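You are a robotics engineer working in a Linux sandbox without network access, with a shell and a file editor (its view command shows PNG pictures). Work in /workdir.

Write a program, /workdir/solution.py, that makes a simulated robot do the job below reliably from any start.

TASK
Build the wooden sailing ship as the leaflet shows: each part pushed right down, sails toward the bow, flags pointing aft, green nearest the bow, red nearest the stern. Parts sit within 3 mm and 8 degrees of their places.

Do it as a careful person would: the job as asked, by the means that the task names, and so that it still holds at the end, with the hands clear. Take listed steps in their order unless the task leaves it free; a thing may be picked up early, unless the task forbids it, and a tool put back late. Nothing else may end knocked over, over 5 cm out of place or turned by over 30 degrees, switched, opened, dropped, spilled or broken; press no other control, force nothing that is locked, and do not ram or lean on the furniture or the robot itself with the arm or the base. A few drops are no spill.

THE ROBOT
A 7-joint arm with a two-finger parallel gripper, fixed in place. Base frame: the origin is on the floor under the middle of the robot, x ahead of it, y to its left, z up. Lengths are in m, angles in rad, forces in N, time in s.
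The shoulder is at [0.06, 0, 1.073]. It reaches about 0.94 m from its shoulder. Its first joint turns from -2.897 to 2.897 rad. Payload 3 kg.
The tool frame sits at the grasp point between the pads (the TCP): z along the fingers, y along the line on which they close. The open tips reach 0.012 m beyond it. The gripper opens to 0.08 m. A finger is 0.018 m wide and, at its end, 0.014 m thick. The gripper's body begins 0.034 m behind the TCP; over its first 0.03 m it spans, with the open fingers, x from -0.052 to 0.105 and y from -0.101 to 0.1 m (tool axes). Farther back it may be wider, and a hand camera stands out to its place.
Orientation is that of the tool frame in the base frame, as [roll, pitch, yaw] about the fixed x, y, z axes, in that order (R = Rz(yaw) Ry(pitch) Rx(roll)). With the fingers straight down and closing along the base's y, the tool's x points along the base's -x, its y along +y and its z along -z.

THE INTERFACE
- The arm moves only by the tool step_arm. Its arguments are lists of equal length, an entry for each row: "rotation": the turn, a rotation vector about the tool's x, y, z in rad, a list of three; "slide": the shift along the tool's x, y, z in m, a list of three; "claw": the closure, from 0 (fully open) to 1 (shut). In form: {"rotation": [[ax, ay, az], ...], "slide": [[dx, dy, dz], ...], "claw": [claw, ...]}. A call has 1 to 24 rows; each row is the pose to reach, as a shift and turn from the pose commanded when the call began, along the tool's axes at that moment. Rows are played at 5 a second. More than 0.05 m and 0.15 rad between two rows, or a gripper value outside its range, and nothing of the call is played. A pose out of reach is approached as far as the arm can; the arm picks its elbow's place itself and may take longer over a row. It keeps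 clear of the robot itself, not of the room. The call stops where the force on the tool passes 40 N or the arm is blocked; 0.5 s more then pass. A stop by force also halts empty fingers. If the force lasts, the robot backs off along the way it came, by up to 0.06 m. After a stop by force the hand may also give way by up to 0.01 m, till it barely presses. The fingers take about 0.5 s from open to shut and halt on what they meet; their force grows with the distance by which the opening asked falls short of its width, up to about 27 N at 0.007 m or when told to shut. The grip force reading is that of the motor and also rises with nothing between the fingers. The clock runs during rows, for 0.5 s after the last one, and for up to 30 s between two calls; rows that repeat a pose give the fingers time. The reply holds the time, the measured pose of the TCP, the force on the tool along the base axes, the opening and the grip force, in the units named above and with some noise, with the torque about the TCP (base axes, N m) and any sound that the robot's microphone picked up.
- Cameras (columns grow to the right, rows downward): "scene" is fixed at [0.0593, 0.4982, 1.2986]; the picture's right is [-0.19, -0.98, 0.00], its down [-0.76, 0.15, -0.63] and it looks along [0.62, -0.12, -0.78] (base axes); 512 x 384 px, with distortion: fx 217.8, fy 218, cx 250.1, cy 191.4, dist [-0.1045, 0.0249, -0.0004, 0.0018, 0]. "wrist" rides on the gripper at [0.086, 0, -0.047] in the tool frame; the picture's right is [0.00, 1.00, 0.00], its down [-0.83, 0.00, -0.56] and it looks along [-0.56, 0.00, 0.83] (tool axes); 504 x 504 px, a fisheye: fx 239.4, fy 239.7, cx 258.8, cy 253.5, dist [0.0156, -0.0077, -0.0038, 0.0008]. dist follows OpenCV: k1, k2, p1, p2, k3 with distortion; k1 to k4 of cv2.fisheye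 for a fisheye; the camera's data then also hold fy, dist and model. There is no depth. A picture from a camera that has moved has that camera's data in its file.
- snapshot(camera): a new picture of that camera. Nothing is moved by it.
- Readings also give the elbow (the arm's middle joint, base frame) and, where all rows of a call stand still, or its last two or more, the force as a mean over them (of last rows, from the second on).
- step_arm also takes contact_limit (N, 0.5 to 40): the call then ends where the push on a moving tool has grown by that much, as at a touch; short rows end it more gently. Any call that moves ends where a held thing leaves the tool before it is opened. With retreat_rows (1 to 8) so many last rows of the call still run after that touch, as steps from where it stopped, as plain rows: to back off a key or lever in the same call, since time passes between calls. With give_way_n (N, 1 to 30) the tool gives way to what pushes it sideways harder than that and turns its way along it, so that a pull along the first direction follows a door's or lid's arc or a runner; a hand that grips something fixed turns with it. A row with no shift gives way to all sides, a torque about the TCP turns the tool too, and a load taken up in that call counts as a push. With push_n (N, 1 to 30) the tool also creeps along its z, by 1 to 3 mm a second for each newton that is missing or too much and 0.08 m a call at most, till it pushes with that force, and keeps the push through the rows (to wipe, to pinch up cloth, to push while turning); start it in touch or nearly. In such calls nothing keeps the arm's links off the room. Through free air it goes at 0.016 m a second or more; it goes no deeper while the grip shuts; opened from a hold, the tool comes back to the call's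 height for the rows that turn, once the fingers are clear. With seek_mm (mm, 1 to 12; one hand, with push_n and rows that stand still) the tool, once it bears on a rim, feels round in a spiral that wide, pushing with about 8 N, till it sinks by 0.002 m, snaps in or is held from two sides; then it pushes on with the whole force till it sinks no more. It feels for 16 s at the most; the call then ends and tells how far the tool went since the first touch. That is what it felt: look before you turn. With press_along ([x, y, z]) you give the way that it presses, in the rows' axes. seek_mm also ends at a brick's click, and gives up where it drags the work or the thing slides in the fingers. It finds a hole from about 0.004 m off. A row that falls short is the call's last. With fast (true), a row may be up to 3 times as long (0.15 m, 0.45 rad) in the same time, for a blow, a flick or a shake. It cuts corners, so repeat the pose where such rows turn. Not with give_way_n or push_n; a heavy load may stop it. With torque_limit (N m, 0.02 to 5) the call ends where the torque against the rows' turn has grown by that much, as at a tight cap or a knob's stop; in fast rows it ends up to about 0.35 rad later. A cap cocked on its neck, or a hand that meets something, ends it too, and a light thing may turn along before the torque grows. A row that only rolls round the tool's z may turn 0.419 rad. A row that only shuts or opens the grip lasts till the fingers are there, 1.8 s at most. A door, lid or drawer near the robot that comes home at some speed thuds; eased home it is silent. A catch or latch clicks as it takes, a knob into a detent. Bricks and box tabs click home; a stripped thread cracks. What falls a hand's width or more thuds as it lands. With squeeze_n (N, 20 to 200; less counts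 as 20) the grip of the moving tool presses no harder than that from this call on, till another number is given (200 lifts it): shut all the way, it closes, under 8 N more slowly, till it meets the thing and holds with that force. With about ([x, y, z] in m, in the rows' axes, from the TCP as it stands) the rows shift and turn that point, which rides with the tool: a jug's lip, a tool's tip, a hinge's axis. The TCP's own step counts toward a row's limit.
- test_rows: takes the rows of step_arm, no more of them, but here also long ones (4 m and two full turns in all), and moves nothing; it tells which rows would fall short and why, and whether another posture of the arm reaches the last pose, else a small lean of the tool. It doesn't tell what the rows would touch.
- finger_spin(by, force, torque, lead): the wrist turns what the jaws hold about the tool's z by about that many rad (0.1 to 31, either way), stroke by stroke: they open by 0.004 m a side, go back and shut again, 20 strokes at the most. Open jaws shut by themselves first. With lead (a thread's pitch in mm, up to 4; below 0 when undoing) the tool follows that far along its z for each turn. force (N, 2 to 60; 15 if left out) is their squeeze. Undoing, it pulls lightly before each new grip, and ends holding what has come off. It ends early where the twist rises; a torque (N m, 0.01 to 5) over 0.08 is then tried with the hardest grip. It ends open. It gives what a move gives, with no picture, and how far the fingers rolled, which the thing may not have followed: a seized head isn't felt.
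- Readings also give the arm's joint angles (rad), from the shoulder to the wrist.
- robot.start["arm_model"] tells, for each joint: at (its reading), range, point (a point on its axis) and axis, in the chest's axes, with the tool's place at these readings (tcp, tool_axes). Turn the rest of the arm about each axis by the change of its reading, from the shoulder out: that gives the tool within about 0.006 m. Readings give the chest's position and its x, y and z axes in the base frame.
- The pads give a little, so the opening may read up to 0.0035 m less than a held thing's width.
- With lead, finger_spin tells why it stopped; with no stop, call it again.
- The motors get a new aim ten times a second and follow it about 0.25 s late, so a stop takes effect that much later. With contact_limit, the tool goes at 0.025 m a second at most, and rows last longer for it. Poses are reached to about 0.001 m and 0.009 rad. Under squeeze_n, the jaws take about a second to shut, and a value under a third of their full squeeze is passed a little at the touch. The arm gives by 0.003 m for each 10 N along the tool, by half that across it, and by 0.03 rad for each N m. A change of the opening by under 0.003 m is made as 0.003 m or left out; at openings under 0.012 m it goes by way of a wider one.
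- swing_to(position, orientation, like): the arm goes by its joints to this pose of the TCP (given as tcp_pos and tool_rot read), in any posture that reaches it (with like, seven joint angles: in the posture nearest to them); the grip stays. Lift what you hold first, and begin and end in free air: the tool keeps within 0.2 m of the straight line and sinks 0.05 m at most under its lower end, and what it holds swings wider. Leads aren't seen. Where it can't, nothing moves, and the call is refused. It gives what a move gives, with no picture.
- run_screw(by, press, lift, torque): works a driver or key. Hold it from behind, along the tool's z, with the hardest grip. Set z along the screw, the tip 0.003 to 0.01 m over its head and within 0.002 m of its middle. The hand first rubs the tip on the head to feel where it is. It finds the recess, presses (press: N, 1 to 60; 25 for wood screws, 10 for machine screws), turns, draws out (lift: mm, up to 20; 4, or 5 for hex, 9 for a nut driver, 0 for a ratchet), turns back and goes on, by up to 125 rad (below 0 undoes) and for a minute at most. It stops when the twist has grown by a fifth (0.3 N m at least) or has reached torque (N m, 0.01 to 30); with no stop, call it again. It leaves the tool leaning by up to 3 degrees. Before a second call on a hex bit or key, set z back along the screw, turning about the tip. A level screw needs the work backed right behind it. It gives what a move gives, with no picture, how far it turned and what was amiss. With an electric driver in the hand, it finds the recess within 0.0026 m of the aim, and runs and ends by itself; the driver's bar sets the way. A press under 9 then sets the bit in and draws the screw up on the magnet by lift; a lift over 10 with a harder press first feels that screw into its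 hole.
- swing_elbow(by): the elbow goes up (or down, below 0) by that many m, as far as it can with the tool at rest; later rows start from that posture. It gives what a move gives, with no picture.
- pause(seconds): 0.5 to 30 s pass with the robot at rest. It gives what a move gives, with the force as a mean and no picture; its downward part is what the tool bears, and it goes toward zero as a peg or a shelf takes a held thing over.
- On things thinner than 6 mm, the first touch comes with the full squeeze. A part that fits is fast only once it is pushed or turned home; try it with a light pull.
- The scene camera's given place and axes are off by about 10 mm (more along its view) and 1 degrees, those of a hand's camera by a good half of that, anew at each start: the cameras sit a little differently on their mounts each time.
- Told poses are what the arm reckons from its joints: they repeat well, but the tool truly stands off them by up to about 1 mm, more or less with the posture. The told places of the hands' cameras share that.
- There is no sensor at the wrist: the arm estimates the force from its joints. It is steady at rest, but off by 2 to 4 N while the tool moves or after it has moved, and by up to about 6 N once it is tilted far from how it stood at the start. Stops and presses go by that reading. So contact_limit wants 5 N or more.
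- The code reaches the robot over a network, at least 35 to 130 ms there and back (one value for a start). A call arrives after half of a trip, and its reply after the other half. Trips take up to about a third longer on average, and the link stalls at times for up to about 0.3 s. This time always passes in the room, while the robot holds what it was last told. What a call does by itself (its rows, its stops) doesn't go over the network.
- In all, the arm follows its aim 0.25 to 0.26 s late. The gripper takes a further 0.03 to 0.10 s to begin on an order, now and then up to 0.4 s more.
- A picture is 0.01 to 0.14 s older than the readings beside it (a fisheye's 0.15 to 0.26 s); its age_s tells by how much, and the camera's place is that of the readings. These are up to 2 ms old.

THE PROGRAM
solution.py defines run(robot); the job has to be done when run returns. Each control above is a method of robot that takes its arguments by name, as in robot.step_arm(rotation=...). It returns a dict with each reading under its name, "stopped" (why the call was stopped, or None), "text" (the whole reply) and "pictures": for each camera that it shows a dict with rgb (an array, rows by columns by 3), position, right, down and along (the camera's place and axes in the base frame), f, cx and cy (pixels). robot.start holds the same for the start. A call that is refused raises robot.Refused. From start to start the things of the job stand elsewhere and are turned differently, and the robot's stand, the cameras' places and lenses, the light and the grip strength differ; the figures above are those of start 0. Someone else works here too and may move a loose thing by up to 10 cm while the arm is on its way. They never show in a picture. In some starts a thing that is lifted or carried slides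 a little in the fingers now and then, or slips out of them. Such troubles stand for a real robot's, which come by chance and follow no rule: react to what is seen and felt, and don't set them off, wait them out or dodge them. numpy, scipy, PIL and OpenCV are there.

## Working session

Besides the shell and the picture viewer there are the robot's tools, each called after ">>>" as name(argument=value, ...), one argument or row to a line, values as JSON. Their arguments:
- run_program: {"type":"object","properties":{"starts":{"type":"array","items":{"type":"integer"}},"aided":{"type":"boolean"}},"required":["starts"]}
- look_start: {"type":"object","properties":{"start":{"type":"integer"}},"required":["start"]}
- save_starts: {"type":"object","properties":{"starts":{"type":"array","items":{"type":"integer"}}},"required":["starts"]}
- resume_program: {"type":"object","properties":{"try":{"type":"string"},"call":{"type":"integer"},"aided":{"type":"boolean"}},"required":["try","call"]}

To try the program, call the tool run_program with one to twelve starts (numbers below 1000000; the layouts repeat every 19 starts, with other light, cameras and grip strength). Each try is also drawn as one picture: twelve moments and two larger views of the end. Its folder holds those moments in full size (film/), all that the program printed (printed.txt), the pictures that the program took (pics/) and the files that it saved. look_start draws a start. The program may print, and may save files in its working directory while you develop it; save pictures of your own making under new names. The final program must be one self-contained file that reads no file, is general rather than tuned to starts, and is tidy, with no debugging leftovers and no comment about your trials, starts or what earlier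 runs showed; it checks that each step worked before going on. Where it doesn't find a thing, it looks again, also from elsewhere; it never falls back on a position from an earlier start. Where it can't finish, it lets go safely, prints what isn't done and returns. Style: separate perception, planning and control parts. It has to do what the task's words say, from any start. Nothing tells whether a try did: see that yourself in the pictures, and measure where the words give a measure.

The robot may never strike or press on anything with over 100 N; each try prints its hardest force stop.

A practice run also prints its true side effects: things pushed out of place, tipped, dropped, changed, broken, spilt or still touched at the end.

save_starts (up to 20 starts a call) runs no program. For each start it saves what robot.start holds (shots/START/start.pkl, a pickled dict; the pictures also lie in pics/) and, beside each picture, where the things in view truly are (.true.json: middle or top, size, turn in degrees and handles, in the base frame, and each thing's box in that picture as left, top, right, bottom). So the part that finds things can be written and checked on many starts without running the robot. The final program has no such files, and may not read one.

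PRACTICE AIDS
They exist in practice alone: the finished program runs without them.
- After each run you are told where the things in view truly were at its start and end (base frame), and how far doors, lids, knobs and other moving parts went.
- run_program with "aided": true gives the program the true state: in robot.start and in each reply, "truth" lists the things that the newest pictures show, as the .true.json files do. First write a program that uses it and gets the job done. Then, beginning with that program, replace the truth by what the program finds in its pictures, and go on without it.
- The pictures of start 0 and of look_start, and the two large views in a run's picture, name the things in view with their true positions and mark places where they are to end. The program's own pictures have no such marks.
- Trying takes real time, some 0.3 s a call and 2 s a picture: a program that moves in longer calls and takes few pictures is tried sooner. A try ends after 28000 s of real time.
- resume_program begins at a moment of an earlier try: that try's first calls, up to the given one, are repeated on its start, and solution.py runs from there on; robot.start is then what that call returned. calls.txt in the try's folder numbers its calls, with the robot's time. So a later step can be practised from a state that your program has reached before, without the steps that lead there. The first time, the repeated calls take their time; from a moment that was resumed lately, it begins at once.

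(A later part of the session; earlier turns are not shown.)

```bash
cd /workdir; cat src/g_grasp.py src/i_moves.py
```

```text
# =============================================================================
# Planning: grasps
# =============================================================================

MOST_TILT = 56 * DEG
FINGER_TIP = 11.5 * MM
PAD_GAP = 4.5 * MM
MOVE_COST = 3.0  # what it costs to put a part down and take it anew; a cost of 1 is a slight risk


class Grasps:
    """Ways to hold a part: the tool's poses in the part's frame, the widths between the pads, and their costs."""

    def __init__(self, poses, widths, costs):
        self.poses, self.widths, self.costs = np.reshape(poses, (-1, 4, 4)), np.array(widths), np.array(costs)

    def __len__(self):
        return len(self.costs)

    def only(self, picks):
        return Grasps(self.poses[picks], self.widths[picks], self.costs[picks])


def pad_places(shape, block, axis, R, slack=0.0):
    """Good places for the TCP, with widths and costs, when the tool is turned by R and pinches this block along the axis.

    slack tells how far the rest of the shape may stand out between the pads.
    """
    middle, size = block.mean(1), np.ptp(block, axis=1)
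    width, first, second = size @ np.abs(R[:, 1]) + 2 * slack, (axis + 1) % 3, (axis + 2) % 3
    face = np.zeros((11, 11, 3))
    face[..., first], face[..., second] = np.meshgrid(*[np.linspace(-5, 5, 11) / 11 * size[k] for k in (first, second)])
    face, points = face.reshape(-1, 3) @ R, (shape.rough - middle) @ R
    beyond, finger = np.abs(points[:, 1]) - width / 2, PAD_GAP + 16 * MM + np.clip(-0.8 * points[:, 2] - 5 * MM, 0, 12 * MM)
    proud = np.r_[points[(beyond > 0.5 * MM) & (beyond < finger) & (np.abs(points[:, 0]) < 25 * MM)], [(1, 1, 1)]]
    sides, depths = (g.reshape(-1, 1) * MM for g in np.meshgrid(np.arange(-10, 11, 2), np.arange(-20, 4, 1.25)))
    touch = (np.abs(face[:, 0] - sides) < 8.9 * MM) & (np.abs(face[:, 2] - depths - 1.8 * MM) < 7.8 * MM)
    area = touch.mean(1) * size[first] * size[second] / MM ** 2 + 1e-6
    contact = touch @ face / np.maximum(touch.sum(1, keepdims=True), 1)
    finger_room = np.maximum(np.abs(proud[:, 0] - sides) - 9.5 * MM, proud[:, 2] - depths - FINGER_TIP).min(1)
    palm_room = points[:, 2].min() - depths[:, 0] + 34 * MM
    lever = np.linalg.norm((middle + contact @ R.T)[:, :2], axis=1)
    off_pad = np.hypot(contact[:, 0] - sides[:, 0], contact[:, 2] - depths[:, 0] - 1.8 * MM)
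    costs = ((60 / area) ** 2 + 0.3 * (np.minimum(lever, 15 * MM) / (10 * MM)) ** 2 + 0.5 * (off_pad / (10 * MM)) ** 2
             + np.clip(1 - finger_room / (4 * MM), 0, 9) ** 2 + np.clip(1 - palm_room / (10 * MM), 0, 9) ** 2)
    costs[(area < 35) | (finger_room < 1.2 * MM) | (palm_room < 3 * MM) | (width > 0.078 - 2 * PAD_GAP)] = np.inf
    table = costs.reshape(-1, 11)
    row, column = np.unravel_index(table.argmin(), table.shape)
    shallower = [r * 11 + table[r].argmin() for r in range(row + 1)]
    aside = [table[:, c].argmin() * 11 + c for c in (column - 4, column - 2, column + 2, column + 4) if 0 <= c < 11]
    return [(pose(R * flip, middle + R @ (sides[k, 0], 0, depths[k, 0])), width, costs[k])
            for k in shallower + aside if costs[k] < min(3, costs.min() + 1.5) for flip in ((1, 1, 1), (-1, -1, 1))]


def blocks(pinches):
    return [(extents(*block) * MM, "xyz".index(axis)) for *block, axes in pinches for axis in axes]


@functools.cache
def grasps_of(kind):
    """The grasps that hold the part squarely, by two flat faces; flaps are taken from the foot's side only."""
    rows = []
    for pinches, least in ((kind.pinches, -2), (kind.flaps, 0.94)):
        for (block, axis), angle in itertools.product(blocks(pinches), np.arange(0, 360, 9)):
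            R = turn(np.eye(3)[axis] * angle * DEG) @ np.roll(np.eye(3), axis - 1, 0)
            rows += pad_places(kind.shape, block, axis, R) if R[2, 2] > least else []
    return Grasps(*zip(*rows))


def rough_grasps(thing):
    """Grasps at any heading that will do to shift the part; the pads may take it askew or by its ends."""
    rows, kind = [(np.eye(4), 0, np.inf)], thing.kind
    holds = [(*block, most_skew * DEG, risk) for pinches, most_skew, risk in ((kind.pinches, 47, 0), (kind.ends, 47, 0.5), (kind.flaps, 10, 0.5))
             for block in blocks(pinches)]
    for yaw, lean, roll in itertools.product(np.arange(0, 180, 10), np.arange(-45, 46, 15), (0, -13, 13)):
        R = thing.pose[:3, :3].T @ Rotation.from_euler("ZYX", (yaw, lean, roll), degrees=True).as_matrix() @ TOOL_DOWN
        for block, axis, most_skew, risk in holds:
            skew = np.arccos(min(abs(R[axis, 1]), 1))
            if skew < most_skew:
                swing = skew * np.linalg.norm(kind.shape.outmost - block.mean(1), axis=1).max()
                extra = risk + (skew / (45 * DEG)) ** 2 + (swing / 0.035) ** 2 + abs(lean) * DEG * skew + abs(roll) / 20
                places = pad_places(kind.shape, block, axis, R, min(5 * MM, 12 * MM * skew))
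                rows += [(T, width, cost + extra) for T, width, cost in places]
    grasps = Grasps(*zip(*rows))
    return grasps.only(np.isfinite(grasps.costs + posture_cost(thing.pose @ grasps.poses, grasps.widths)))


def squared(kind, at):
    """The pose in which the pads will hold the part: a round one that lies rolls until its peg is square between them."""
    if kind.alike != ROUND or abs(at[2, 2]) > 0.7:
        return at
    return at @ pose(turn(EZ * ((heading(at[2, :3]) + np.pi / 4) % (np.pi / 2) - np.pi / 4)))


def tilt_cost(tools):
    """The cost of leaning the tool; infinite where it leans too far."""
    tilts = np.arccos(np.clip(-tools[..., 2, 2], -1, 1))
    return np.where(tilts < MOST_TILT, (tilts / (42 * DEG)) ** 2, np.inf)


def hand_bottom(tools, widths):
    """The lowest height to which the hand reaches, less the room that it should keep."""
    up, height = tools[..., 2, :3], tools[..., 2, 3]
    tips = FINGER_TIP * -up[..., 2] + 9 * MM * np.abs(up[..., 0]) + (widths / 2 + PAD_GAP + 14 * MM) * np.abs(up[..., 1])
    return height + np.minimum(-tips - 1.2 * MM, (up @ PALM.outmost.T).min(-1) - 5 * MM)


def posture_cost(tools, widths):
    return np.where(hand_bottom(tools, widths) > BENCH_Z, tilt_cost(tools), np.inf)


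@functools.cache
def toppling(kind):
    """A table of the part's sides; for each, the rest that it comes to when let go with that side up, and how doubtful that is.

    A part that is nearly balanced may stay as it is.
    """
    steps = np.arange(3000) + 0.5
    heights, angles = 1 - steps / 1500, steps * np.pi * (3 - np.sqrt(5))
    ups = np.c_[np.sqrt(1 - heights ** 2)[:, None] * np.c_[np.cos(angles), np.sin(angles)], heights]
    arms, rolled, rests = kind.shape.outmost - kind.centre, ups, np.array([T[2, :3] for T, _ in kind.rests])
    for _ in range(150):
        foot = arms[(rolled @ arms.T).argmin(1)]
        lever = foot - rolled * np.sum(foot * rolled, 1, keepdims=True)
        rolled = unit(rolled + 1.5 * DEG * unit(lever) * (np.linalg.norm(lever, axis=1, keepdims=True) > 2 * MM))
    table, outcomes = cKDTree(ups), (rolled @ rests.T).argmax(1)
    return table, outcomes, angle_between(rolled[table.query(ups, 24)[1]], rests[outcomes, None]).max(1)


LEANING = np.array([pose(turn(EY * angle * DEG) @ TOOL_DOWN) for angle in range(-55, 56, 5)])


def lay_options(kind, grasps):
    """For each grasp and each lean of the tool: the part's height over the bench when it is let go, its rest and the cost."""
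    ups = np.einsum("lk,gjk->lgj", LEANING[:, 2, :3], grasps.poses[:, :3, :3])
    touching = np.array([-(up @ kind.shape.outmost.T).min(1) for up in ups])
    heights = np.maximum(touching, -np.sum(ups * grasps.poses[:, :3, 3], 2) - hand_bottom(LEANING[:, None], grasps.widths))
    table, outcomes, doubts = toppling(kind)
    nearest = table.query(ups)[1]
    rests, rest_rows = outcomes[nearest], np.array([T[2] for T, _ in kind.rests])
    fall = heights + ups @ kind.centre - (rest_rows @ (*kind.centre, 1))[rests]
    on_belly = (rest_rows[:, 0] < -0.1) & (kind in SAILS)
    shaky = np.minimum(ramp(np.array([margin for _, margin in kind.rests]), 10 * DEG, 5 * DEG), 1) + 20 * on_belly
    costs = (tilt_cost(LEANING[:, None]) + fall / (10 * MM) + ramp(fall, 0.015, 0.025) + angle_between(ups, rest_rows[rests, :3])
             + 6 * doubts[nearest] + shaky[rests])
    costs[fall > 0.035] = np.inf
    flaps = by_flap(kind, grasps)
    rests[:, flaps], costs[:, flaps] = leaning_rest(kind), 1.0
    return heights.T, rests.T, costs.T


def at_rest_about(at, rest, point):
    """The pose in that rest which is nearest to this one, with the point of the part kept over its place."""
    R = aligning(at[:3, :3] @ rest[2, :3], EZ) @ at[:3, :3]
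    return pose(R, (*(apply(at, point) - R @ point)[:2], BENCH_Z + rest[2, 3]))


def toppled(kind, at, rest):
    """The pose that a part takes when it topples over its lowest corner into that rest."""
    return at_rest_about(at, rest, kind.shape.outmost[np.argmin(kind.shape.outmost @ at[2, :3])])


@functools.lru_cache(30)
def makeshifts_at(kind, place):
    grasps = rough_grasps(Thing(kind, np.frombuffer(place).reshape(4, 4)))
    return grasps, *lay_options(kind, grasps)[1:]


def makeshifts(thing):
    """The rough grasps for a part as it lies, with the rests that they lead to and the costs of that."""
    return makeshifts_at(thing.kind, thing.pose.tobytes())


def leaning_rest(kind):
    """The number of the rest from which a part is easily taken: it stands or, like a sail on its foot and its hub, leans back."""
    return np.argmax([T[2, :3] @ (1, 0, 1) for T, _ in kind.rests])


def on_its_back(kind, at):
    """Whether the part is a sail that stands on the back of its hub, from where a push tips it into its leaning rest."""
    return kind in SAILS and at[2, 0] > 0.75 and at[2, 2] < 0.35


def by_flap(kind, grasps):
    """Which of the grasps hold a sail by the foot of its cloth, as is needed to roll it over."""
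    return (kind in SAILS) & (grasps.poses[:, 2, 3] < -12 * MM) & (grasps.poses[:, 2, 2] > 0.9)


def on_hub_edge(grasp):
    """The pose of a sail that hangs by its flap and stands on the back edge of its hub, tipped as far as the hand allows."""
    for angle in range(220, 200, -2):
        at = pose(turn(EY * angle * DEG)) @ pose(None, (16.9 * MM, 0, -12 * MM))
        if hand_bottom(at @ grasp.poses[0], grasp.widths[0]) > 2 * MM:
            break
    return at


def rolling_path(grasp):
    """The tool's poses and openings that roll over a sail which stands on the edge of its hub, in the sail's frame.

    The fingers open step by step, while the tip of the one on the cloth's front leads it round the edge and down.
    """
    sail, front = on_hub_edge(grasp), np.sign(grasp.poses[0, 0, 1]) * EY / 2
    held, path = sail @ grasp.poses[0], [(grasp.poses[0], grasp.widths[0], 0)]
    tip = apply(held, front * grasp.widths[0] + FINGER_TIP * EZ)
    tips = [turn(EY * angle * DEG) @ tip for angle in (10, 23, 37, 52)] + [(x * MM, tip[1], z * MM) for x, z in ((36, 37), (48, 28))]
    for tip, width, back in zip(tips, np.multiply((13, 21, 32, 44, 50, 50), MM), range(4, 28, 4)):
        R = turn(EY * -back * DEG) @ held[:3, :3]
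        path.append((inverse(sail) @ pose(R, tip - R @ (front * width + FINGER_TIP * EZ)), width, 0))
    return Grasps(*zip(*path))


def tipping_push(sail):
    """The pose into which the sail is tipped, and paths of the shut fingers that do it, for the ways the tool may face.

    A sail that leans on its yard is pushed at the hub; one that stands straight is pressed at the foot of its cloth.
    """
    way, paths = unit(np.cross(sail.pose[:3, 1], EZ)), []
    if abs(sail.pose[2, 1]) > 0.25:
        spot, side, spacing, steps = (8 * MM, 0, 12 * MM), 1, 90, ((-8, -8), (18, -3))
    else:
        spot, side, spacing, steps = (21 * MM, 0, sail.shape.corners[:, 2].min() + 10 * MM), -1, 30, ((-8, 7), (14, -12))
    for angle in np.arange(0, 360, spacing) * DEG:
        R = turn(EZ * (heading(way) + angle)) @ TOOL_DOWN
        edge = FINGER_TIP * R[:, 2] + side * way * (np.abs(level(angle)) @ (9, 13, 0)) * MM
        paths.append([pose(R, apply(sail.pose, spot) - edge + (ahead * way + up * EZ) * MM) for ahead, up in steps])
    return toppled(sail.kind, sail.pose, sail.kind.rests[leaning_rest(sail.kind)][0]), paths


@functools.cache
def regrasp_tables(kind):
    """The costs of taking the part from each rest with each grasp, and where each grasp can lay it at what cost."""
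    grasps = grasps_of(kind)
    taking = [grasps.costs + posture_cost(squared(kind, shifted(T, BENCH_Z * EZ)) @ grasps.poses, grasps.widths)
              for T, _ in kind.rests]
    return np.array(taking), *lay_options(kind, grasps)[1:]


def regrasp_values(kind, finishing):
    """From the cost of finishing with each grasp: the cost from each rest on, and from each grasp on by way of a rest.

    From a rest that allows no square grasp, the part has to be tipped over or turned in a rough one.
    """
    taking, rests, laying = regrasp_tables(kind)
    by_rest, righting = np.inf, np.where(np.isfinite(taking).any(1), np.inf, 3 * MOVE_COST)
    righting[[on_its_back(kind, T) for T, _ in kind.rests]] = MOVE_COST
    for _ in range(4):
        from_rest = (taking + np.minimum(finishing, by_rest)).min(1)
        from_rest = np.minimum(from_rest, righting + from_rest[leaning_rest(kind)])
        by_rest = (laying + from_rest[rests]).min(1) + MOVE_COST
    return from_rest, by_rest


# =============================================================================
# Planning: moves
# =============================================================================

# The part to take and how. With a seat, it is meant for that seat; direct tells whether it gets there in this grasp.
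Move = collections.namedtuple("Move", "cost thing stance seat direct")
NO_MOVE = Move(np.inf, None, None, None, False)


class Planner:
    def __init__(self, kin, scene):
        self.kin, self.scene = kin, scene

    def seat_poses(self, seat):
        return [self.scene.hull.pose @ T for T in seat.poses]

    def seat_site(self, seat, grasps, without=()):
        return Site(self.kin, seat.kind, self.seat_poses(seat), grasps, self.scene.obstacles(without))

    def pick_site(self, thing, without=(), more=(), grasps=None):
        grasps = grasps_of(thing.kind) if grasps is None else grasps
        return Site(self.kin, thing.kind, [thing.pose], grasps, self.scene.obstacles([thing, *without], more))

    def tipping(self, thing, without=(), more=()):
        """The stance from which to tip over a sail that stands on its back, or None; its width is zero."""
        if not on_its_back(thing.kind, thing.pose):
            return None
        obstacles, (fallen, paths) = self.scene.obstacles([thing, *without], more), tipping_push(thing)
        fallen, stances = Body(thing.shape, fallen), []
        others = [other for other in self.scene.loose if other is not thing and other not in without]
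        if apply(inverse(self.scene.bench), fallen.middle)[1] < 0.02 or any(fallen.clearance(other.skin).min() < 6 * MM for other in others):
            return None
        for path in paths:
            grasps = Grasps(inverse(thing.pose) @ path, *np.zeros((2, len(path))))
            site = Site(self.kin, thing.kind, [thing.pose], grasps, obstacles)
            if np.isfinite(cost := site.costs(range(len(path))).max()):
                stances.append(site.stance(0))
                stances[-1].cost = cost + 0.5 * abs(thing.pose[:3, 2] @ path[0][:3, 1])
        return min(stances, key=lambda stance: stance.cost, default=None)

    def finishing(self, kind, site=None):
        """For each grasp, the cost of putting the part into the seat at the site; with no site, of holding it upright."""
        return tilt_cost(grasps_of(kind).poses) if site is None else site.costs(range(len(site.grasps))).min(0)

    def values(self, kind, finishing):
        """The regrasp values; each detour that was made already makes a further one look dearer."""
        from_rest, by_rest = regrasp_values(kind, finishing)
        return from_rest, by_rest + self.scene.detours[kind]

    def covering(self, thing):
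        """The loose parts that lie over this one."""
        def lies_over(other):
            points = apply(other.pose, other.shape.rough)
            points = points[thing.clearance(points) > 1.5 * MM]
            return thing.hides(thing.middle - 5 * EZ, points).sum() > 2

        return [other for other in neighbours(thing, self.scene.loose, 0.0) if lies_over(other)]

    def in_the_way(self, move):
        """The loose parts that hinder the hand in the move."""
        tool, others = move.stance.tool, [other for other in self.scene.loose if other is not move.thing]
        shifts = np.outer(RISE, tool[2, :3])
        shifts = np.r_[shifts, shifts + move.stance.way @ tool[:3, :3]]
        rooms = [hand_room(apply(inverse(tool) @ other.pose, other.shape.rough), move.stance.width, shifts) for other in others]
        return [others[k] for k in np.argsort(rooms) if rooms[k] < 0.5]

    def best_move(self, pairs, without=(), more=(), limit=np.inf):
        """The cheapest way to begin with one of the pairs of a part and its seat; with no seat, the part is put aside."""
        def weigh(thing, seat, site, onward, then=None):
            nonlocal best
            stance, cost = best_pick(site, onward + delays[seat], then, best.cost)
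            if stance:
                best = Move(cost, thing, stance, seat, then is not None)

        best = NO_MOVE._replace(cost=limit)
        sites = {thing: self.pick_site(thing, without, more) for thing in dict(pairs)}
        delays = {seat: 0.4 * k for k, seat in enumerate(dict.fromkeys(seat for _, seat in pairs))}
        targets = {seat: seat and self.seat_site(seat, grasps_of(seat.kind), sites) for seat in delays}
        values = functools.cache(lambda kind, seat: self.values(kind, self.finishing(kind, targets[seat])))
        for thing, seat in pairs:
            if seat:
                weigh(thing, seat, sites[thing], 0.0, targets[seat])
        for thing, seat in pairs:
            if best.cost > MOVE_COST + 1 + delays[seat]:
                weigh(thing, seat, sites[thing], values(thing.kind, seat)[1])
                if stance := self.tipping(thing, without, more):
                    cost = stance.cost + values(thing.kind, seat)[0][leaning_rest(thing.kind)] + delays[seat] + MOVE_COST * (1 if seat else 2)
                    best = min(best, Move(cost, thing, stance, seat, False), key=lambda move: move.cost)
        for thing, seat in pairs:
            if best.cost > MOVE_COST + 3 + delays[seat]:
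                grasps, rests, costs = makeshifts(thing)
                onward = (costs + values(thing.kind, seat)[0][rests]).min(1) + MOVE_COST + self.scene.detours[thing.kind]
                weigh(thing, seat, self.pick_site(thing, without, more, grasps), onward)
        return best if best.thing else NO_MOVE

    def next_move(self, pairs, depth=2):
        """The best move for one of the pairs, or one that puts aside a part which is in the way."""
        best = self.best_move([(thing, seat) for thing, seat in pairs if not self.covering(thing)])
        for thing, seat in dict(pairs[::-1]).items():
            if depth and best.cost > 2 * MOVE_COST + 1:
                free = self.best_move([(thing, seat)], self.scene.loose, limit=best.cost - MOVE_COST)
                blockers = list(dict.fromkeys(self.covering(thing) + self.in_the_way(free))) if free.thing else []
                for blocker in blockers[:2]:
                    first = self.next_move([(blocker, None)], depth - 1)
                    cost = free.cost + first.cost + MOVE_COST * (len(blockers) - 1)
                    best = min(best, first._replace(cost=cost), key=lambda move: move.cost)
        return best

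    def move_toward(self, seats):
        """The best move toward filling one of the seats. At need it pulls a part from under another, or goes closer to things."""
        pairs = [(thing, seat) for seat in seats for thing in self.scene.loose if thing.kind is seat.kind]
        pairs = [pair for pair in pairs if globals().get("DEV", {}).get("only", pair[0]) is pair[0]]  #DBG
        best, caution = NO_MOVE, 1.0
        for plan, self.scene.caution, risk in ((self.next_move, 1.0, 0), (self.next_move, 0.1, 6), (self.best_move, 1.0, 15), (self.best_move, 0.1, 20)):
            if best.cost > risk + 2 * MOVE_COST and (move := plan(pairs)).cost + risk < best.cost:
                best, caution = move._replace(cost=move.cost + risk), self.scene.caution
        self.scene.caution = caution
        return best

    def precaution(self, seats):
        """A move that puts aside a part which would be hard to get at once these seats are filled."""
        coming = self.scene.as_seated(seats)
        for thing in self.scene.loose:
            if any(np.linalg.norm((thing.middle - part.middle)[:2]) < 0.13 + part.shape.radius for part in coming):
                finishing = self.finishing(thing.kind)
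                onward = np.minimum(finishing, regrasp_values(thing.kind, finishing)[1])
                later = best_pick(self.pick_site(thing, self.scene.loose, coming), onward)[1]
                if later > MOVE_COST + 1:
                    later = min(later, self.best_move([(thing, None)], self.scene.loose, coming, later).cost)
                    if self.best_move([(thing, None)], self.scene.loose, limit=later - 1.5).thing:
                        move = self.next_move([(thing, None)])
                        if move.thing:
                            return move
        return NO_MOVE

    def free_places(self, kind, obstacles, covered, hand):
        """A few good places on the bench for each heading, with their costs, for a part that covers these points.

        hand: the points of the hand that lays it there.
        """
        along = apply(inverse(self.scene.bench), self.scene.hull.middle)[0]
        grid = np.mgrid[along - 0.45:along + 0.45:0.01, 0.05:0.4:0.01, 0:1].reshape(3, -1).T
        spots = apply(self.scene.bench, grid)
        low, tall = obstacles.floor_plan(MM), obstacles.floor_plan(0.04)[obstacles.cells(spots)]
        reach = np.linalg.norm((spots - self.kin.shoulder)[:, :2], axis=1)
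        siting = ramp(tall, 0.15, 0.06) + ramp(grid[:, 1] - kind.shape.radius, 0.08, 0.03) + ramp(abs(reach - 0.53), 0, 0.25)
        siting += sum(ramp(np.linalg.norm((spots - place)[:, :2], axis=1), 0.14, 0.07) for place in self.scene.cleared)
        heights = cv2.dilate(obstacles.heights, np.ones((5, 5)))
        covered, hand = thinned(covered * (1, 1, 0), 8 * MM), thinned(hand[hand[:, 2] < 0.12], 0.025)
        for R in (turn(EZ * yaw * DEG) for yaw in range(0, 360, 30)):
            room = low[obstacles.cells(spots[:, None] + covered @ R.T)].min(1)
            costs = siting + ramp(room, 0.035, 0.016) + 20 * (room < 8 * MM)
            ranks = costs + 5 * (heights[obstacles.cells(spots[:, None] + hand @ R.T)] > BENCH_Z + hand[:, 2] - 4 * MM).any(1)
            for _ in range(6):
                best = ranks.argmin()
                yield pose(R, spots[best]), costs[best]
                ranks[np.linalg.norm(spots - spots[best], axis=1) < 0.06] = np.inf

    def releases(self, kind, grasp, from_rest):
        """A few good ways to let the held part go: its pose over the bench, its rest and the cost; and the grasps that they take."""
        if by_flap(kind, grasp)[0]:
            return [(on_hub_edge(grasp), leaning_rest(kind), 0)], rolling_path(grasp).only([0, -1])
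        heights, rests, costs = (table[0] for table in lay_options(kind, grasp))
        totals = np.minimum(costs, 30) + np.minimum(from_rest[rests], 20) * (1 + self.scene.detours[kind] / 4)
        leans = {*np.argsort(totals)[:2], *(np.argmin(totals + weight * tilt_cost(LEANING)) for weight in (1, 3, 10, 1000))}
        return [(pose(LEANING[k, :3, :3] @ grasp.poses[0, :3, :3].T, heights[k] * EZ), rests[k], totals[k] - tilt_cost(LEANING[k]))
                for k in leans], grasp

    def lay_down(self, kind, grasp, seat=None):
        """The stance in which to lay the held part on the bench, and the pose to which it should come; it is meant for the seat."""
        finishing = self.finishing(kind, seat and self.seat_site(seat, grasps_of(kind)))
        from_rest, by_rest = self.values(kind, finishing)
        releases, grasps = self.releases(kind, grasp, from_rest)
        coming = self.scene.as_seated(itertools.chain(*STEPS) if seat is None else [])
        crowd, options = self.scene.obstacles(more=coming), []
        for at, rest, cost in releases:
            fallen = shifted(toppled(kind, at, kind.rests[rest][0]), -BENCH_Z * EZ)
            poses = pose(None, -apply(fallen, kind.centre) * (1, 1, 0)) @ [shifted(at, 0.1 * MM * EZ), fallen]
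            covered, hand = spread_over(poses, kind.shape.rough), spread_over(poses[0] @ grasps.poses, PALM.rough)
            for place, siting in self.free_places(kind, crowd, np.concatenate(covered), np.concatenate(hand)):
                options.append((*place @ poses, rest, cost + siting))
        site = Site(self.kin, kind, [at for at, *_ in options], grasps, self.scene.obstacles())
        costs = site.costs(range(len(grasps))).max(1) + [cost for *_, cost in options]
        best, least = (None, None), np.inf
        for k in np.argsort(costs)[:40]:
            if costs[k] < least - 0.3:
                _, fallen, rest, _ = options[k]
                thing = Thing(kind, squared(kind, fallen))
                onward = best_pick(self.pick_site(thing, more=coming), np.minimum(finishing, by_rest), limit=from_rest[rest] + 4)[1]
                if stance := self.tipping(thing, more=coming):
                    onward = min(onward, stance.cost + MOVE_COST + from_rest[leaning_rest(kind)])
                cost = costs[k] + np.clip(np.nan_to_num(onward - min(from_rest[rest], 20)), 0, 5)
                if cost < least:
                    best, least = (site.stances[k, 0], thing.pose), cost
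        return best
```

```bash
cd /workdir; cat src/b3_kinds.py src/h_plan.py
```

```text
class Kind:
    """A kind of thing, of which the kit has count.

    alike: turns about its z, in degrees, after which it looks much the same.
    pinches: boxes whose faces the pads can hold, each with the axes along which they may close.
    ends: further such boxes, which do only to shift the part.
    flaps: such boxes at its foot, by which it can be rolled over when it lies upside down.
    centre: its centre of mass in mm, where that is not the middle of its surface.
    slots: for what stays on the bench, the kinds that it holds and their places in mm.
    """

    def __init__(self, name, shape, count, alike=(), pinches=(), ends=(), flaps=(), centre=None, slots=None):
        self.name, self.shape, self.count, self.alike = name, shape, count, alike
        self.pinches, self.ends, self.flaps, self.slots = pinches, ends, flaps, slots
        self.centre = shape.skin_points.mean(0) if centre is None else np.multiply(centre, MM)
        self.rests = self.resting_poses() if slots is None else [(np.eye(4), 1.0)]

    def holds(self, other):
        return any(kind is other for kind, _ in self.slots or ())

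    def resting_poses(self):
        """The poses in which it stays on a level top at z = 0, each with the tilt that would topple it."""
        rests = []
        for *outward, offset in ConvexHull(self.shape.outmost).equations:
            if all(T[2, :3] @ outward > -0.998 for T, _ in rests):
                T = pose(aligning(outward, -EZ), -offset * EZ)
                corners, (x, y, height) = apply(T, self.shape.outmost), apply(T, self.centre)
                support = ConvexHull(corners[corners[:, 2] < 0.7 * MM, :2], qhull_options="QJ")
                margin = -(support.equations @ (x, y, 1)).max()
                if margin > 0:
                    rests.append((shifted(T, (-x, -y, 0)), np.arctan2(margin, height)))
        return rests


def sail_kind(name, yard, head, foot, drop, centre):
    """It is held by its hub, or at need by the ends of its yard or by its cloth."""
    ends = [((8, 14), sorted((side * head, side * yard)), (4, 10), "xz") for side in (-1, 1)]
    return Kind(name, sail_shape(yard, head, foot, drop), 3, (), [((-16.9, 7.9), 17.8, (0, 12), "y")], ends,
                [((18.5, 24.5), 24, (-0.53 * drop - 8, -0.53 * drop + 8), "x")], centre)


QUARTERS, ROUND = (90, 180, 270), (-30, 30)
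CABIN = Kind("cabin", cabin_shape(), 1, QUARTERS, [(59.6, 57.5, (19, 30), "xy"), (56, 53.6, (0, 30), "z")])
BOAT = Kind("lifeboat", boat_shape(), 1, (), [(18, 22.6, (8, 17), "y")], [(36, 13, (0, 17), "z"), (30, 21, (2, 17), "y")])
HELM = Kind("helm", helm_shape(), 1, (90,), [(15.7, 15.7, (0, 13.9), "xy")], [(7, 24, (19, 31), "y"), (3, 18, (20, 35), "x")])
CANNON = Kind("cannon", cannon_shape(), 2, (180,), [(16.2, 21.5, (0, 11.6), "xy")], [(8, (-20, 10.7), (11, 21), "y"), (8, (-12, 10), (12, 19), "x")])
SHORT_MAST = Kind("short mast", mast_shape(112), 2, ROUND, [(8, 8, (86, 110), "xy")])
LONG_MAST = Kind("long mast", mast_shape(132), 1, ROUND, [(8, 8, (106, 130), "xy")])
LARGE_SAIL = sail_kind("large sail", 63.8, 55, 61.8, 38.2, (4.8, 0, 2.5))
TOPMAST = Kind("topmast", topmast_shape(), 3, ROUND, [(8, 8, (62, 85), "xy")], [(5, 10.8, (24, 58), "y"), (10.8, 5, (24, 58), "x")], centre=(0, 0, 27))
SMALL_SAIL = sail_kind("small sail", 47.8, 40.3, 45.4, 29.3, (2.9, 0, 4.2))
FLAGS = [Kind(f"{name} flag", flag_shape(colour), 1, QUARTERS, [(14.7, 14.7, (0, 15.7), "xy")], [((-9, 2), 3.4, (21, 35), "y")])
         for name, colour in (("green", GREEN), ("yellow", YELLOW), ("red", RED))]
PARTS = [CABIN, BOAT, HELM, CANNON, SHORT_MAST, LONG_MAST, LARGE_SAIL, TOPMAST, SMALL_SAIL, *FLAGS]
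SAILS = [LARGE_SAIL, SMALL_SAIL]
HULL = Kind("hull", hull_shape(), 1, slots=[])
LEAFLET = Kind("leaflet", leaflet_shape(), 1, slots=[])
RACKS = [Kind("mast rack", mast_rack_shape(), 1, slots=[(k, (x, 0, 7)) for k in (SHORT_MAST, LONG_MAST) for x in (-50, 0, 50)]),
         *(Kind(f"rack of the {k.name}s", sail_rack_shape(seat), 1, (180,), slots=[(k, (x, 0, seat)) for x in (-55, 0, 55)])
           for k, seat in ((LARGE_SAIL, 58.9), (SMALL_SAIL, 48.9)))]
SIBLINGS = {a: b for pair in ((SHORT_MAST, LONG_MAST), SAILS, RACKS[1:]) for a, b in itertools.permutations(pair)}


class Thing(Body):
    """A thing of the kit, where it is believed to be."""

    def __init__(self, kind, at):
        super().__init__(kind.shape, at)
        self.kind, self.merit = kind, 0.0


class Seat:
    """A part's place on the hull or on the part in another seat (mm), and the turns (degrees) in which it may sit there.

    depth is the way that it slides from the first touch until it is right down.
    """

    def __init__(self, kind, where, place, turns, depth, base=None):
        self.kind, self.name, self.depth, self.base = kind, f"{kind.name} {where}".strip(), depth * MM, base
        self.place = np.multiply(place, MM) + (base.place if base else 0)
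        self.poses = [pose(turn(EZ * angle * DEG), self.place) for angle in turns]


def leaflet_steps():
    """The seats in the order of the leaflet's steps; within a step the order is free."""
    any_turn, stations = (0, *QUARTERS), ("at the bow", "in the middle", "at the stern")
    cabin = Seat(CABIN, "", (-154, 0, DECK), (0,), 8)
    masts = [Seat(kind, where, (x, 0, DECK - 15), any_turn, 15)
             for kind, where, x in zip((SHORT_MAST, LONG_MAST, SHORT_MAST), stations, MAST_X)]
    collars = [mast.kind.shape.size[2] / MM - 26 for mast in masts]
    topmasts = [Seat(TOPMAST, where, (0, 0, z + 12), any_turn, 14, mast) for where, z, mast in zip(stations, collars, masts)]
    return [[cabin],
            [Seat(BOAT, "", (-48, 0, DECK), (0, 180), 8), Seat(HELM, "", (12, 0, 30), (0, 180), 8, cabin)],
            [Seat(CANNON, "to starboard", (52, -24, DECK), (0,), 8), Seat(CANNON, "to port", (52, 24, DECK), (180,), 8)],
            masts,
            [Seat(LARGE_SAIL, where, (0, 0, z), (0,), 26, mast) for where, z, mast in zip(stations, collars, masts)],
            topmasts,
            [Seat(SMALL_SAIL, where, (0, 0, 62), (0,), 25, topmast) for where, topmast in zip(stations, topmasts)],
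            [Seat(flag, "", (0, 0, 74), (0,), 13, topmast) for flag, topmast in zip(FLAGS, topmasts)]]


STEPS = leaflet_steps()


# =============================================================================
# Planning: keeping clear of things
# =============================================================================

class Scene:
    """What is known of the things on the bench."""

    def __init__(self):
        self.bench = self.hull = None
        self.fixtures, self.loose, self.seated = [], [], {}
        self.ever_filled = set()  # seats
        self.doubted = []  # loose parts that could not be taken, and so may have been seen wrongly
        self.cleared = []  # places from which parts were put aside since one was seated
        self.clutter = np.zeros((0, 3))
        self.failures = []  # poses of the tool in which something went wrong
        self.detours = collections.Counter()  # how often a part of each kind was put down since one was seated
        self.caution = 1.0  # the share of the usual least room that the hand has to keep

    @property
    def ship(self):
        return [self.hull, *self.seated.values()] if self.hull else []

    @property
    def things(self):
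        return self.ship + self.fixtures + self.loose

    def add(self, things):
        for thing in things:
            (self.loose if thing.kind in PARTS else self.fixtures).append(thing)
            self.clutter = self.clutter[thing.clearance(self.clutter) > 12 * MM]
            alike = [other for other in self.things if other.kind is thing.kind]
            for other in [other for other in alike if other in self.doubted][:max(0, len(alike) - thing.kind.count)]:
                self.remove(other)

    def remove(self, thing):
        (self.loose if thing.kind in PARTS else self.fixtures).remove(thing)

    def fill(self, seat, part):
        self.seated[seat] = part
        self.ever_filled.add(seat)
        self.detours[part.kind], self.doubted, self.cleared = 0, [], []

    def as_seated(self, seats):
        """The parts as they would sit in those of the seats that are empty."""
        return [Thing(seat.kind, self.hull.pose @ seat.poses[0]) for seat in seats if seat not in self.seated]

    def unseat(self, seat):
        """Takes back the part in the seat and those on top of it."""
        self.seated.pop(seat, None)
        for other in [other for other in self.seated if other.base is seat]:
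            self.unseat(other)

    def lacking(self):
        known = collections.Counter(thing.kind for thing in self.things if thing not in self.doubted)
        return collections.Counter({kind: kind.count for kind in RACKS + PARTS}) - known

    def move_ship(self, hull_pose):
        change = hull_pose @ inverse(self.hull.pose)
        for thing in self.ship:
            thing.pose = change @ thing.pose

    def obstacles(self, without=(), more=()):
        return Obstacles([thing for thing in self.things + list(more) if thing not in without], self)


class Obstacles:
    """Points on everything that the robot has to keep clear of."""

    CELL, CORNER = 5 * MM, np.array([-1.0, -1.0])

    def __init__(self, bodies, scene):
        self.failures, self.caution = scene.failures, scene.caution
        self.points = np.concatenate([apply(body.pose, body.shape.rough) for body in bodies] + [scene.clutter]).astype(np.float32)

    def near(self, point, radius):
        return self.points[np.sum(np.square(self.points[:, :2] - point[:2]), 1) < radius ** 2]

    def mistrust(self, tool):
        """A cost for poses like those in which something went wrong."""
        return sum(2.0 for other in self.failures for apart, angle in [gap(tool, other)] if apart < 15 * MM and angle < 20 * DEG)

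    def cells(self, points):
        return tuple(np.moveaxis(((points[..., :2] - self.CORNER) / self.CELL).astype(int).clip(0, 499), -1, 0))

    def tree(self):
        return cKDTree(self.points)

    def link_room(self, links):
        """The share of room that the arm keeps, for each row of balls on its links."""
        return (self.tree.query(links, distance_upper_bound=0.12)[0].min(1) - LINK_RADIUS - 0.008 * self.caution) / 0.035

    def heights(self):
        heights = np.full((500, 500), BENCH_Z, np.float32)
        np.maximum.at(heights, self.cells(self.points), self.points[:, 2])
        return heights

    def floor_plan(self, height):
        """For each cell, how far it is to anything that stands higher than this."""
        return ndimage.distance_transform_edt(self.heights < BENCH_Z + height) * self.CELL

    def skyline(self):
        """The height above which it is safe to travel."""
        return cv2.dilate(self.heights, cv2.getStructuringElement(cv2.MORPH_ELLIPSE, (11, 11))) + 0.022

    def needed_lift(self, tools, links, load=None):
        """How far each of the tool's poses has to be raised to be above the skyline; load is given in the tool's frame."""
        points = HAND_OUTLINE if load is None else np.r_[HAND_OUTLINE, apply(load.pose, load.shape.rough[::5])]
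        ring = np.array([LINK_RADIUS * share * level(angle) - LINK_RADIUS * np.sqrt(1 - share ** 2) * EZ
                         for share in (0.45, 0.95) for angle in np.arange(0, 360, 30) * DEG])
        points = np.concatenate([spread_over(tools, points), (links[:, :, None] + ring).reshape(len(links), -1, 3)], 1)
        return np.maximum((self.skyline[self.cells(points)] - points[..., 2]).max(1), 0)


LINK_RADIUS = 0.065
HAND_OUTLINE = np.concatenate([PALM.rough[PALM.rough[:, 2] > -0.11][::2], PALM.corners,
                               np.mgrid[-10:11:20, -54:55:18, 10:11].reshape(3, -1).T * MM])
RISE = np.array([0, 8, 18, 30, 48, 72, 100, 135, 175, 220]) * MM
BACK_OFF = 30 * MM


def room_share(shape, points, least, plenty):
    """1 where the points stay plenty away from the shape, falling to 0 where they come as near as least."""
    for axis in (2, 0, 1):
        points = points[np.abs(points[:, axis] - shape.middle[axis]) < shape.size[axis] / 2 + plenty]
    return min(1, (shape.clearance(points).min() - least) / (plenty - least)) if len(points) else 1


def hand_room(points, width, shifts, caution=1.0, own=False):
    """The share of room that the hand keeps from points in the tool's frame, when it is shifted in these ways."""
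    least = 1
    for shift in shifts:
        moved = points - shift.astype(np.float32)
        jaws = moved[np.abs(moved[:, 0]) < 17 * MM]
        outside = np.abs(jaws[:, 1]) - width / 2
        jaws[:, 1] = outside - (PAD_GAP if own else outside.clip(0, PAD_GAP))
        least = min(least, room_share(FINGER, jaws, *((1.4 * MM, 3 * MM) if own else (1.8 * MM * caution, 4.5 * MM))),
                    room_share(PALM, moved, *((3 * MM, 6 * MM) if own else (4 * MM * caution, 14 * MM))))
        if least <= 0:
            break
    return least


class Stance:
    """How the hand stands at a part. It comes and goes along way, and straight up from there."""

    def __init__(self, grasp, tool, joints, way, cost):
        self.grasp, self.tool, self.joints, self.way, self.cost = grasp, tool, joints, way, cost
        self.width, self.part = grasp.widths[0], tool @ inverse(grasp.poses[0])


class Site:
    """The stances at a part, for each of the grasps with the part at each of the poses; they are worked out on demand."""

    def __init__(self, kin, kind, poses, grasps, obstacles):
        self.kin, self.kind, self.grasps, self.obstacles = kin, kind, grasps, obstacles
        self.tools = np.array(poses)[:, None] @ grasps.poses
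        self.bounds = posture_cost(self.tools, grasps.widths)
        self.points = [obstacles.near(apply(at, kind.shape.middle), 0.24 + kind.shape.radius) for at in poses]
        self.stances = {}

    def costs(self, picks):
        """The costs of the stances for these grasps, a row for each of the part's poses."""
        keys = list(itertools.product(range(len(self.tools)), picks))
        self.work_out([key for key in keys if key not in self.stances and np.isfinite(self.bounds[key])])
        return np.reshape([self.stances[key].cost if self.stances.get(key) else np.inf for key in keys], (len(self.tools), -1))

    def stance(self, k):
        """The best stance for a grasp, or None."""
        return self.stances.get((self.costs([k]).argmin(), k))

    def work_out(self, keys):
        self.stances.update(dict.fromkeys(keys))
        free = [(key, room, way) for key in keys for room, way in [self.hand_way(*key)] if room > 0]
        if not free:
            return
        tools = np.array([self.tools[key] for key, _, _ in free])
        joints, reached = self.kin.solve(tools)
        raised, reached_too = self.kin.solve(tools + 0.06 * np.outer((0, 0, 1, 0), (0, 0, 0, 1)), joints, steps=8)
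        strains = np.maximum(self.kin.strain(joints), self.kin.strain(raised))
        link_rooms = self.obstacles.link_room(self.kin.links(joints))
        for n, (key, room, way) in enumerate(free):
            if reached[n] and reached_too[n] and link_rooms[n] > 0:
                cost = self.bounds[key] + strains[n] + 2.5 * (1 - min(room, link_rooms[n])) ** 2 + self.obstacles.mistrust(tools[n])
                self.stances[key] = Stance(self.grasps.only([key[1]]), tools[n], joints[n], way, cost)

    def hand_way(self, place, k):
        """The share of room that the hand has as it comes and goes, and the way that it takes."""
        tool, width, points = self.tools[place, k], self.grasps.widths[k], self.points[place]
        up = tool[2, :3]
        points = apply(inverse(tool).astype(np.float32), points[points[:, 2] > hand_bottom(tool, width) - 0.02])
        room = hand_room(points, width, np.outer(RISE, up), self.obstacles.caution)
        if room > 0 and width > 0 and up[2] > -0.999:
            own = apply(inverse(self.grasps.poses[k]), self.kind.shape.rough)
            if hand_room(own, width, np.outer(RISE[1:6], up), own=True) < 0.3:
                shifts = np.r_[np.outer((0.3, 0.65), -BACK_OFF * EZ), np.outer(RISE, up) - BACK_OFF * EZ]
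                room = min(room, hand_room(points, width, shifts, self.obstacles.caution), hand_room(own, width, shifts[2:8], own=True))
                return room, -BACK_OFF * tool[:3, 2]
        return room, np.zeros(3)


def cheapest(bounds, costs, limit=np.inf):
    """The index with the least cost, and that cost. bounds are lower bounds, by which most costs need not be worked out."""
    best, order, size = None, np.argsort(bounds), 12
    while len(order := order[bounds[order] < limit - 0.05]):
        values = costs(order[:size], limit)
        if values.min() < limit:
            best, limit = order[values.argmin()], values.min()
        order, size = order[size:], min(2 * size, 300)
    return best, limit


def best_pick(site, onward=0.0, then=None, limit=np.inf):
    """The best stance to take a part in, and the whole cost with what follows: a cost for each grasp, or a site."""
    def costs(picks, limit):
        values = given[picks] + site.costs(picks).min(0)
        if then is not None:
            hopeful = values + following[picks] < limit
            values[hopeful] += then.costs(picks[hopeful]).min(0)
            values[~hopeful] = np.inf
        return values

    given, following = site.grasps.costs + onward, 0 if then is None else then.bounds.min(0)
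    k, cost = cheapest(given + site.bounds.min(0) + following, costs, limit)
    return (None, np.inf) if k is None else (site.stance(k), cost)


def route(kin, obstacles, start, posture, goal, load=None):
    """Poses that lead over everything, from straight above start to goal, itself raised over the skyline; or None."""
    ends, joints = np.array([start, goal]), np.array([posture, kin.solve([goal])[0][0]])
    ends[:, 2, 3] += obstacles.needed_lift(ends, kin.links(joints), load)
    joints, reached = kin.solve(ends, joints, margin=0.05, steps=10)
    if not reached[1]:
        return None
    joints = np.linspace(*joints, 50)
    tools = kin.forward(joints)[0]
    tools[[0, -1]] = ends
    for _ in range(2):
        heights = tools[:, 2, 3] + obstacles.needed_lift(tools, kin.links(joints), load)
        for _ in range(1500):
            heights[1:-1] = np.maximum(heights[1:-1], (heights[:-2] + heights[2:]) / 2)
        tools[:, 2, 3] = heights
        joints, reached = kin.solve(tools, joints, margin=0.05, steps=6)
        reached[[0, -1]] = True
        tools[~reached] = kin.forward(joints)[0][~reached]
    return tools
```

```bash
cd /workdir; python dev/lg.py 28 190 | cut -c1-170 | head -120
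```

```text
== 028_start190 ['1302/478 checkpoint cpu 1244 mem 279/460'] bow, small sail in the middle, small sail at the stern, green flag, yellow flag, red flag 
   64/31 found 22 lacking ['lifeboat']
100/42 MOVE helm@423,280 -> helm direct 2.0 w16 tilt 18
   119/48 TROUBLE dropped for practice
   119/48 search [0.4819 0.3239 0.8285]
   131/54 found ['helm a-89 r0@459,320'] lacking ['lifeboat']
131/54 MOVE helm a-89 r0@459,320 -> helm 7.7 w16 tilt 35
   158/63 laid helm@365,383 0.07 [3.8 -0.6 -0.3|0 0 -7.4] T(5 -36 -12) y-170 t106/0
   158/63 search [0.36563994 0.38636655 0.758685 ]
   170/69 found ['helm a-105 r0@368,347'] lacking ['lifeboat']
170/69 MOVE helm a-105 r0@368,347 -> helm 8.6 w18 tilt 30
   185/75 SLID 0.40 0.82 [0.2 0 0.3|0 -2.0 0] T(2 -1 -1) y-180 t106/107
197/78 MOVE helm a-105 r0@366,383 -> helm 10.1 w16 tilt 34
   217/85 SLID 0.41 0.72 [-3.6 0 4.3|0 2.3 0] T(3 -2 4) y180 t17/16
   219/86 SLID 0.45 0.82 [4.3 0 -4.4|0 -2.9 0] T(2 -1 -1) y180 t17/19
   231/89 laid helm@358,392 0.38 [1.7 0.1 0.1|0 0 1.3] T(2 0 0) y179 t0/0
   231/89 search [0.35814956 0.3936512 0.758685 ]
   244/95 found ['helm@358,392'] lacking ['lifeboat']
244/95 MOVE helm@358,392 -> helm direct 0.5 w16 tilt 0
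   279/106 sits helm@512,535 0.27 2 [-0.9 1.1 0.4|0.4 3.3 -0.6] T(3 1 0) y180 t0/0
   321/127 found ['lifeboat a-116 r-75@269,755'] lacking []
321/127 MOVE ss a-21 r0@585,168 -> None 4.5 w18 tilt 6
   349/136 search [0.58494991 0.16795312 0.75554565]
   361/142 found ['lifeboat@596,158'] lacking []
361/142 MOVE lifeboat@596,158 -> lifeboat direct 0.8 w23 tilt 18
   379/148 TROUBLE dropped for practice
   379/148 search [0.6107 0.2524 0.837 ]
   391/154 found ['lifeboat@608,253'] lacking []
428/165 MOVE cannon@267,393 -> cannon to starboard direct 0.6 w16 tilt 0
   447/171 TROUBLE dropped for practice
   447/171 search [0.4015 0.4057 0.828 ]
   459/177 audit yellow flag@426,418 0.09 4 0.19
   459/177 audit ss a-43 r0@392,360 0.32 4 0.20
   459/177 sits helm@511,536 0.21 2 [-1.0 1.2 0.2|0.5 2.4 -0.4] T(4 -0 0) y-180 t0/0
   459/177 found ['yellow flag@438,437', 'cannon a-90 r0@432,421'] lacking []
522/197 MOVE cannon a-90 r0@432,421 -> cannon to port 8.1 w33 tilt 15
   526/199 audit ss a-43 r0@392,360 0.26 2 0.10
526/199 MOVE cannon a-90 r0@432,422 -> cannon to port 8.7 w34 tilt 15
   530/201 audit ss a-43 r0@392,360 0.25 2 0.10
   545/206 audit ss a-43 r0@392,360 0.30 1 0.18
   555/208 laid cannon@318,414 0.37 [1.5 0.8 -2.1|-5.8 -1.7 -177.5] T(-3 7 3) y-178 t0/4
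   555/208 search [0.31413297 0.42360292 0.75066523]
   568/214 audit ss a-43 r0@392,360 0.31 4 0.20
   568/214 found ['cannon@312,421'] lacking []
568/214 MOVE cannon@312,421 -> cannon to port direct 0.7 w16 tilt 0
   572/216 audit ss a-43 r0@392,360 0.26 2 0.12
603/225 MOVE short mast@465,675 -> short mast bow direct 0.2 w8 tilt 0
   621/231 TROUBLE dropped for practice
   621/231 search [0.5165 0.6022 0.9632]
   633/237 found ['short mast a-92 r0@621,616'] lacking []
633/237 MOVE short mast@442,720 -> short mast bow direct 0.7 w8 tilt 18
   659/246 press 6 short 15.3 [0.5 0. ] [-0.1 -0.4] [-0.1 -0.2] [ 0.1 -0.1] [-1.0, -0.3, 0.2]
   666/247 press 6 short 15.2 [ 0.9 -0.3] [0.3 0.1] [0.2 0.1] [0.5 0.3] [-1.6, -0.3, 1.3]
   673/248 press 6 short 15.6 [0.3 0.3] [ 0.1 -0.2] [ 0.1 -0.2] [ 0.4 -0.3] [-1.1, 0.2, 0.8]
   680/249 press 6 short 15.3 [ 0.2 -0.3] [ 0.1 -0.1] [ 0.3 -0.2] [0.3 0.2] [-1.7, 0.1, 0.7]
   687/250 press 6 short 15.2 [0.8 0.2] [-0.2 -0.6] [-1.2 -0.1] [-0.2 -0.6] [-1.7, -0.4, 1.7]
   694/251 press 6 short 15.4 [ 0.6 -0.4] [-0.3 -0.3] [-0.5 -0.2] [-0.5 -0.3] [-2.0, -1.4, 1.9]
   701/252 press 6 short 15.2 [ 0.2 -0.9] [-0.2 -0.3] [-0.2 -0.2] [ 0. -0.3] [-1.2, -0.3, 1.8]
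   708/253 press 6 short 15.4 [0.1 0. ] [0.4 0.3] [ 0.3 -0.8] [-0.5 -0.6] [-0.4, 0.5, -0.3]
   710/253 TROUBLE the part does not go in
   723/256 laid short mast a10 r9@614,229 0.13 [-16.0 4.3 -9.7|14.5 4.3 -63.9] T?
   723/256 search [0.59465203 0.21948527 0.796 ]
   735/262 found ['short mast a90 r0@649,220'] lacking []
735/262 MOVE long mast@420,763 -> long mast middle direct 1.0 w8 tilt 18
   753/268 TROUBLE dropped for practice
   753/268 search [0.4506 0.7176 0.9395]
   765/274 found ['long mast a-91 r0@542,676'] lacking []
765/274 MOVE topmast@708,179 -> None 17.0 w8 tilt 0
   783/280 TROUBLE dropped for practice
   783/280 search [0.7003 0.2083 0.9015]
   795/286 audit short mast a90 r0@649,220 0.03 4 0.20
   795/286 found ['topmast a-179 r-82@728,137', 'short mast a-179 r-89@650,204'] lacking []
822/295 MOVE short mast a-179 r-89@575,269 -> short mast bow direct 6.0 w8 tilt 45
   826/297 audit ss a-43 r0@392,360 0.28 2 0.26
   848/304 press 6 short 13.7 [-0.2 0.3] [-0.4 0.3] [ 1.1 -0.9] [ 1.3 -0.9] [-2.5, -0.9, 1.5]
   849/304 press 14 short 13.6 [ 0.9 -0. ] [-2.4, -1.5, 3.4]
   856/305 press 6 short 13.2 [ 0.7 -1.7] [0.1 0.1] [-0.3 0.2] [ 0.1 -0.4] [-0.4, -0.7, 1.0]
   857/305 press 14 short 13.1 [0.4 0.3] [-1.3, -1.2, 1.6]
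   860/306 SLID 0.38 0.84 [-0.6 0.3 -0.2|-0.1 2.6 0.1] T(0 -4 1) y-0 t5/3
   864/306 press 6 short 13.7 [ 0.6 -1.9] [0.1 0.3] [0.2 0.2] [0. 0.3] [-1.0, -0.3, 0.9]
   865/306 press 14 short 13.7 [-0.4 0.4] [-1.0, -1.6, 1.6]
   872/307 press 6 short 13.7 [0.8 0.1] [ 0.9 -0. ] [-0.6 -0.6] [-0.2 -0.7] [-0.6, -0.9, 1.0]
   873/307 press 14 short 13.4 [ 0. -0.2] [-1.0, -1.7, 1.9]
   880/308 press 6 short 13.5 [ 1.1 -1.2] [ 0.2 -0.1] [-0.3 0.6] [-0.4 0.5] [-0.5, -0.8, 1.8]
   881/308 press 14 short 13.4 [ 0.1 -0.2] [-2.4, -0.9, 1.2]
   884/309 SLID 0.38 0.79 [-1.0 0.2 -0.3|-0.1 3.5 0.1] T(0 -3 0) y1 t6/4
   897/312 press 6 short 14.3 [-1.2 0.6] [1.1 0.4] [1.1 0.6] [-0.4 0.9] [-0.8, -0.1, 0.6]
   898/312 press 14 short 14.3 [-0. 0.9] [-1.5, -1.0, 0.3]
   901/313 SLID 0.39 0.74 [-1.4 -0.4 1.0|0.1 2.3 0] T(-1 1 0) y1 t3/2
   913/316 press 6 short 14.5 [-0.4 1.2] [-0.6 -0.6] [-0.8 -0.3] [-0.5 -0.1] [-1.6, -0.5, 0.3]
   920/317 press 6 short 14.1 [0.2 0.1] [0.3 0.7] [0. 1.1] [-0.2 0.6] [-0.6, -0.5, 1.4]
   921/317 press 14 short 14.1 [0.2 0.8] [-0.4, -0.4, 0]
   928/318 press 6 short 14.0 [-0.6 0.4] [0.7 0. ] [1. 0.] [-0.2 -0.5] [-1.1, 0.4, 0.2]
   929/318 press 14 short 13.8 [0. 0.3] [-1.7, -0.5, 1.1]
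   936/319 press 6 short 13.8 [-0.9 0.5] [0.4 0.2] [0.4 0.1] [ 0.1 -0.1] [-0.8, -0.1, 0.6]
   937/319 press 14 short 14.0 [0.5 0.6] [-1.3, -0.7, 2.7]
   944/320 press 6 short 13.7 [-0.8 0.1] [-0.9 0.1] [ 0.8 -0. ] [-0. 0.5] [-0.6, -0.1, 0.2]
   945/320 press 14 short 13.6 [0.7 0.9] [-0.6, -0.3, 1.0]
   952/321 press 6 short 13.9 [-0.3 0.4] [-0.2 -0.1] [ 0.4 -0.3] [0.4 0.1] [-0.6, -0.4, 0.4]
   953/321 press 14 short 13.8 [0.3 0.3] [-1.6, 0.0, 0.8]
   960/322 press 6 short 13.9 [0.6 0.4] [ 0.4 -0.9] [-0.6 0.3] [-0.7 0.4] [-0.4, -0.1, 2.7]
   961/322 press 14 short 13.7 [-0.1 1.2] [-1.1, -0.8, 0.9]
   968/323 press 6 short 13.7 [-0.4 0.6] [0.4 0.3] [0.6 0.3] [ 0.1 -0.9] [-1.0, -1.2, 1.1]
   969/323 press 14 short 13.6 [0.9 0.4] [-1.0, -1.7, 0.6]
   971/323 TROUBLE the part does not go in
   974/324 SLID 0.59 0.87 [0.5 0.1 -1.3|0 0.6 0.1] T(2 -1 2) y-0 t88/86
   974/324 audit ss a-43 r0@392,360 0.29 1 0.22
984/326 MOVE short mast a0 r-89@555,297 -> short mast bow direct 4.3 w8 tilt 45
   988/328 audit ss a-43 r0@392,360 0.29 2 0.26
   1020/337 search [0.54193868 0.67604533 0.74650007]
   1032/343 found ['long mast a-89 r0@541,676', 'short mast a-91 r0@621,616'] lacking []
   1032/343 search [0.62090472 0.61582829 0.74661875]
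   1044/349 sits helm@513,536 0.29 4 [-1.8 -0.1 -1.0|-1.4 4.4 0.6] T(2 -0 0) y-180 t0/0
   1086/370 audit ss a-43 r0@392,360 0.31 4 0.27
   1086/370 found [] lacking ['short mast', 'long mast']
   1128/391 audit ss a-43 r0@392,360 0.30 4 0.26
   1128/391 found [] lacking ['short mast', 'long mast']
   1128/391 search [0.62104853 0.61559558 0.74699462]
   1140/397 found ['long mast a-89 r0@541,676', 'short mast a-179 r-88@621,615'] lacking []
   1140/397 search [0.54131901 0.67615547 0.74716792]
```

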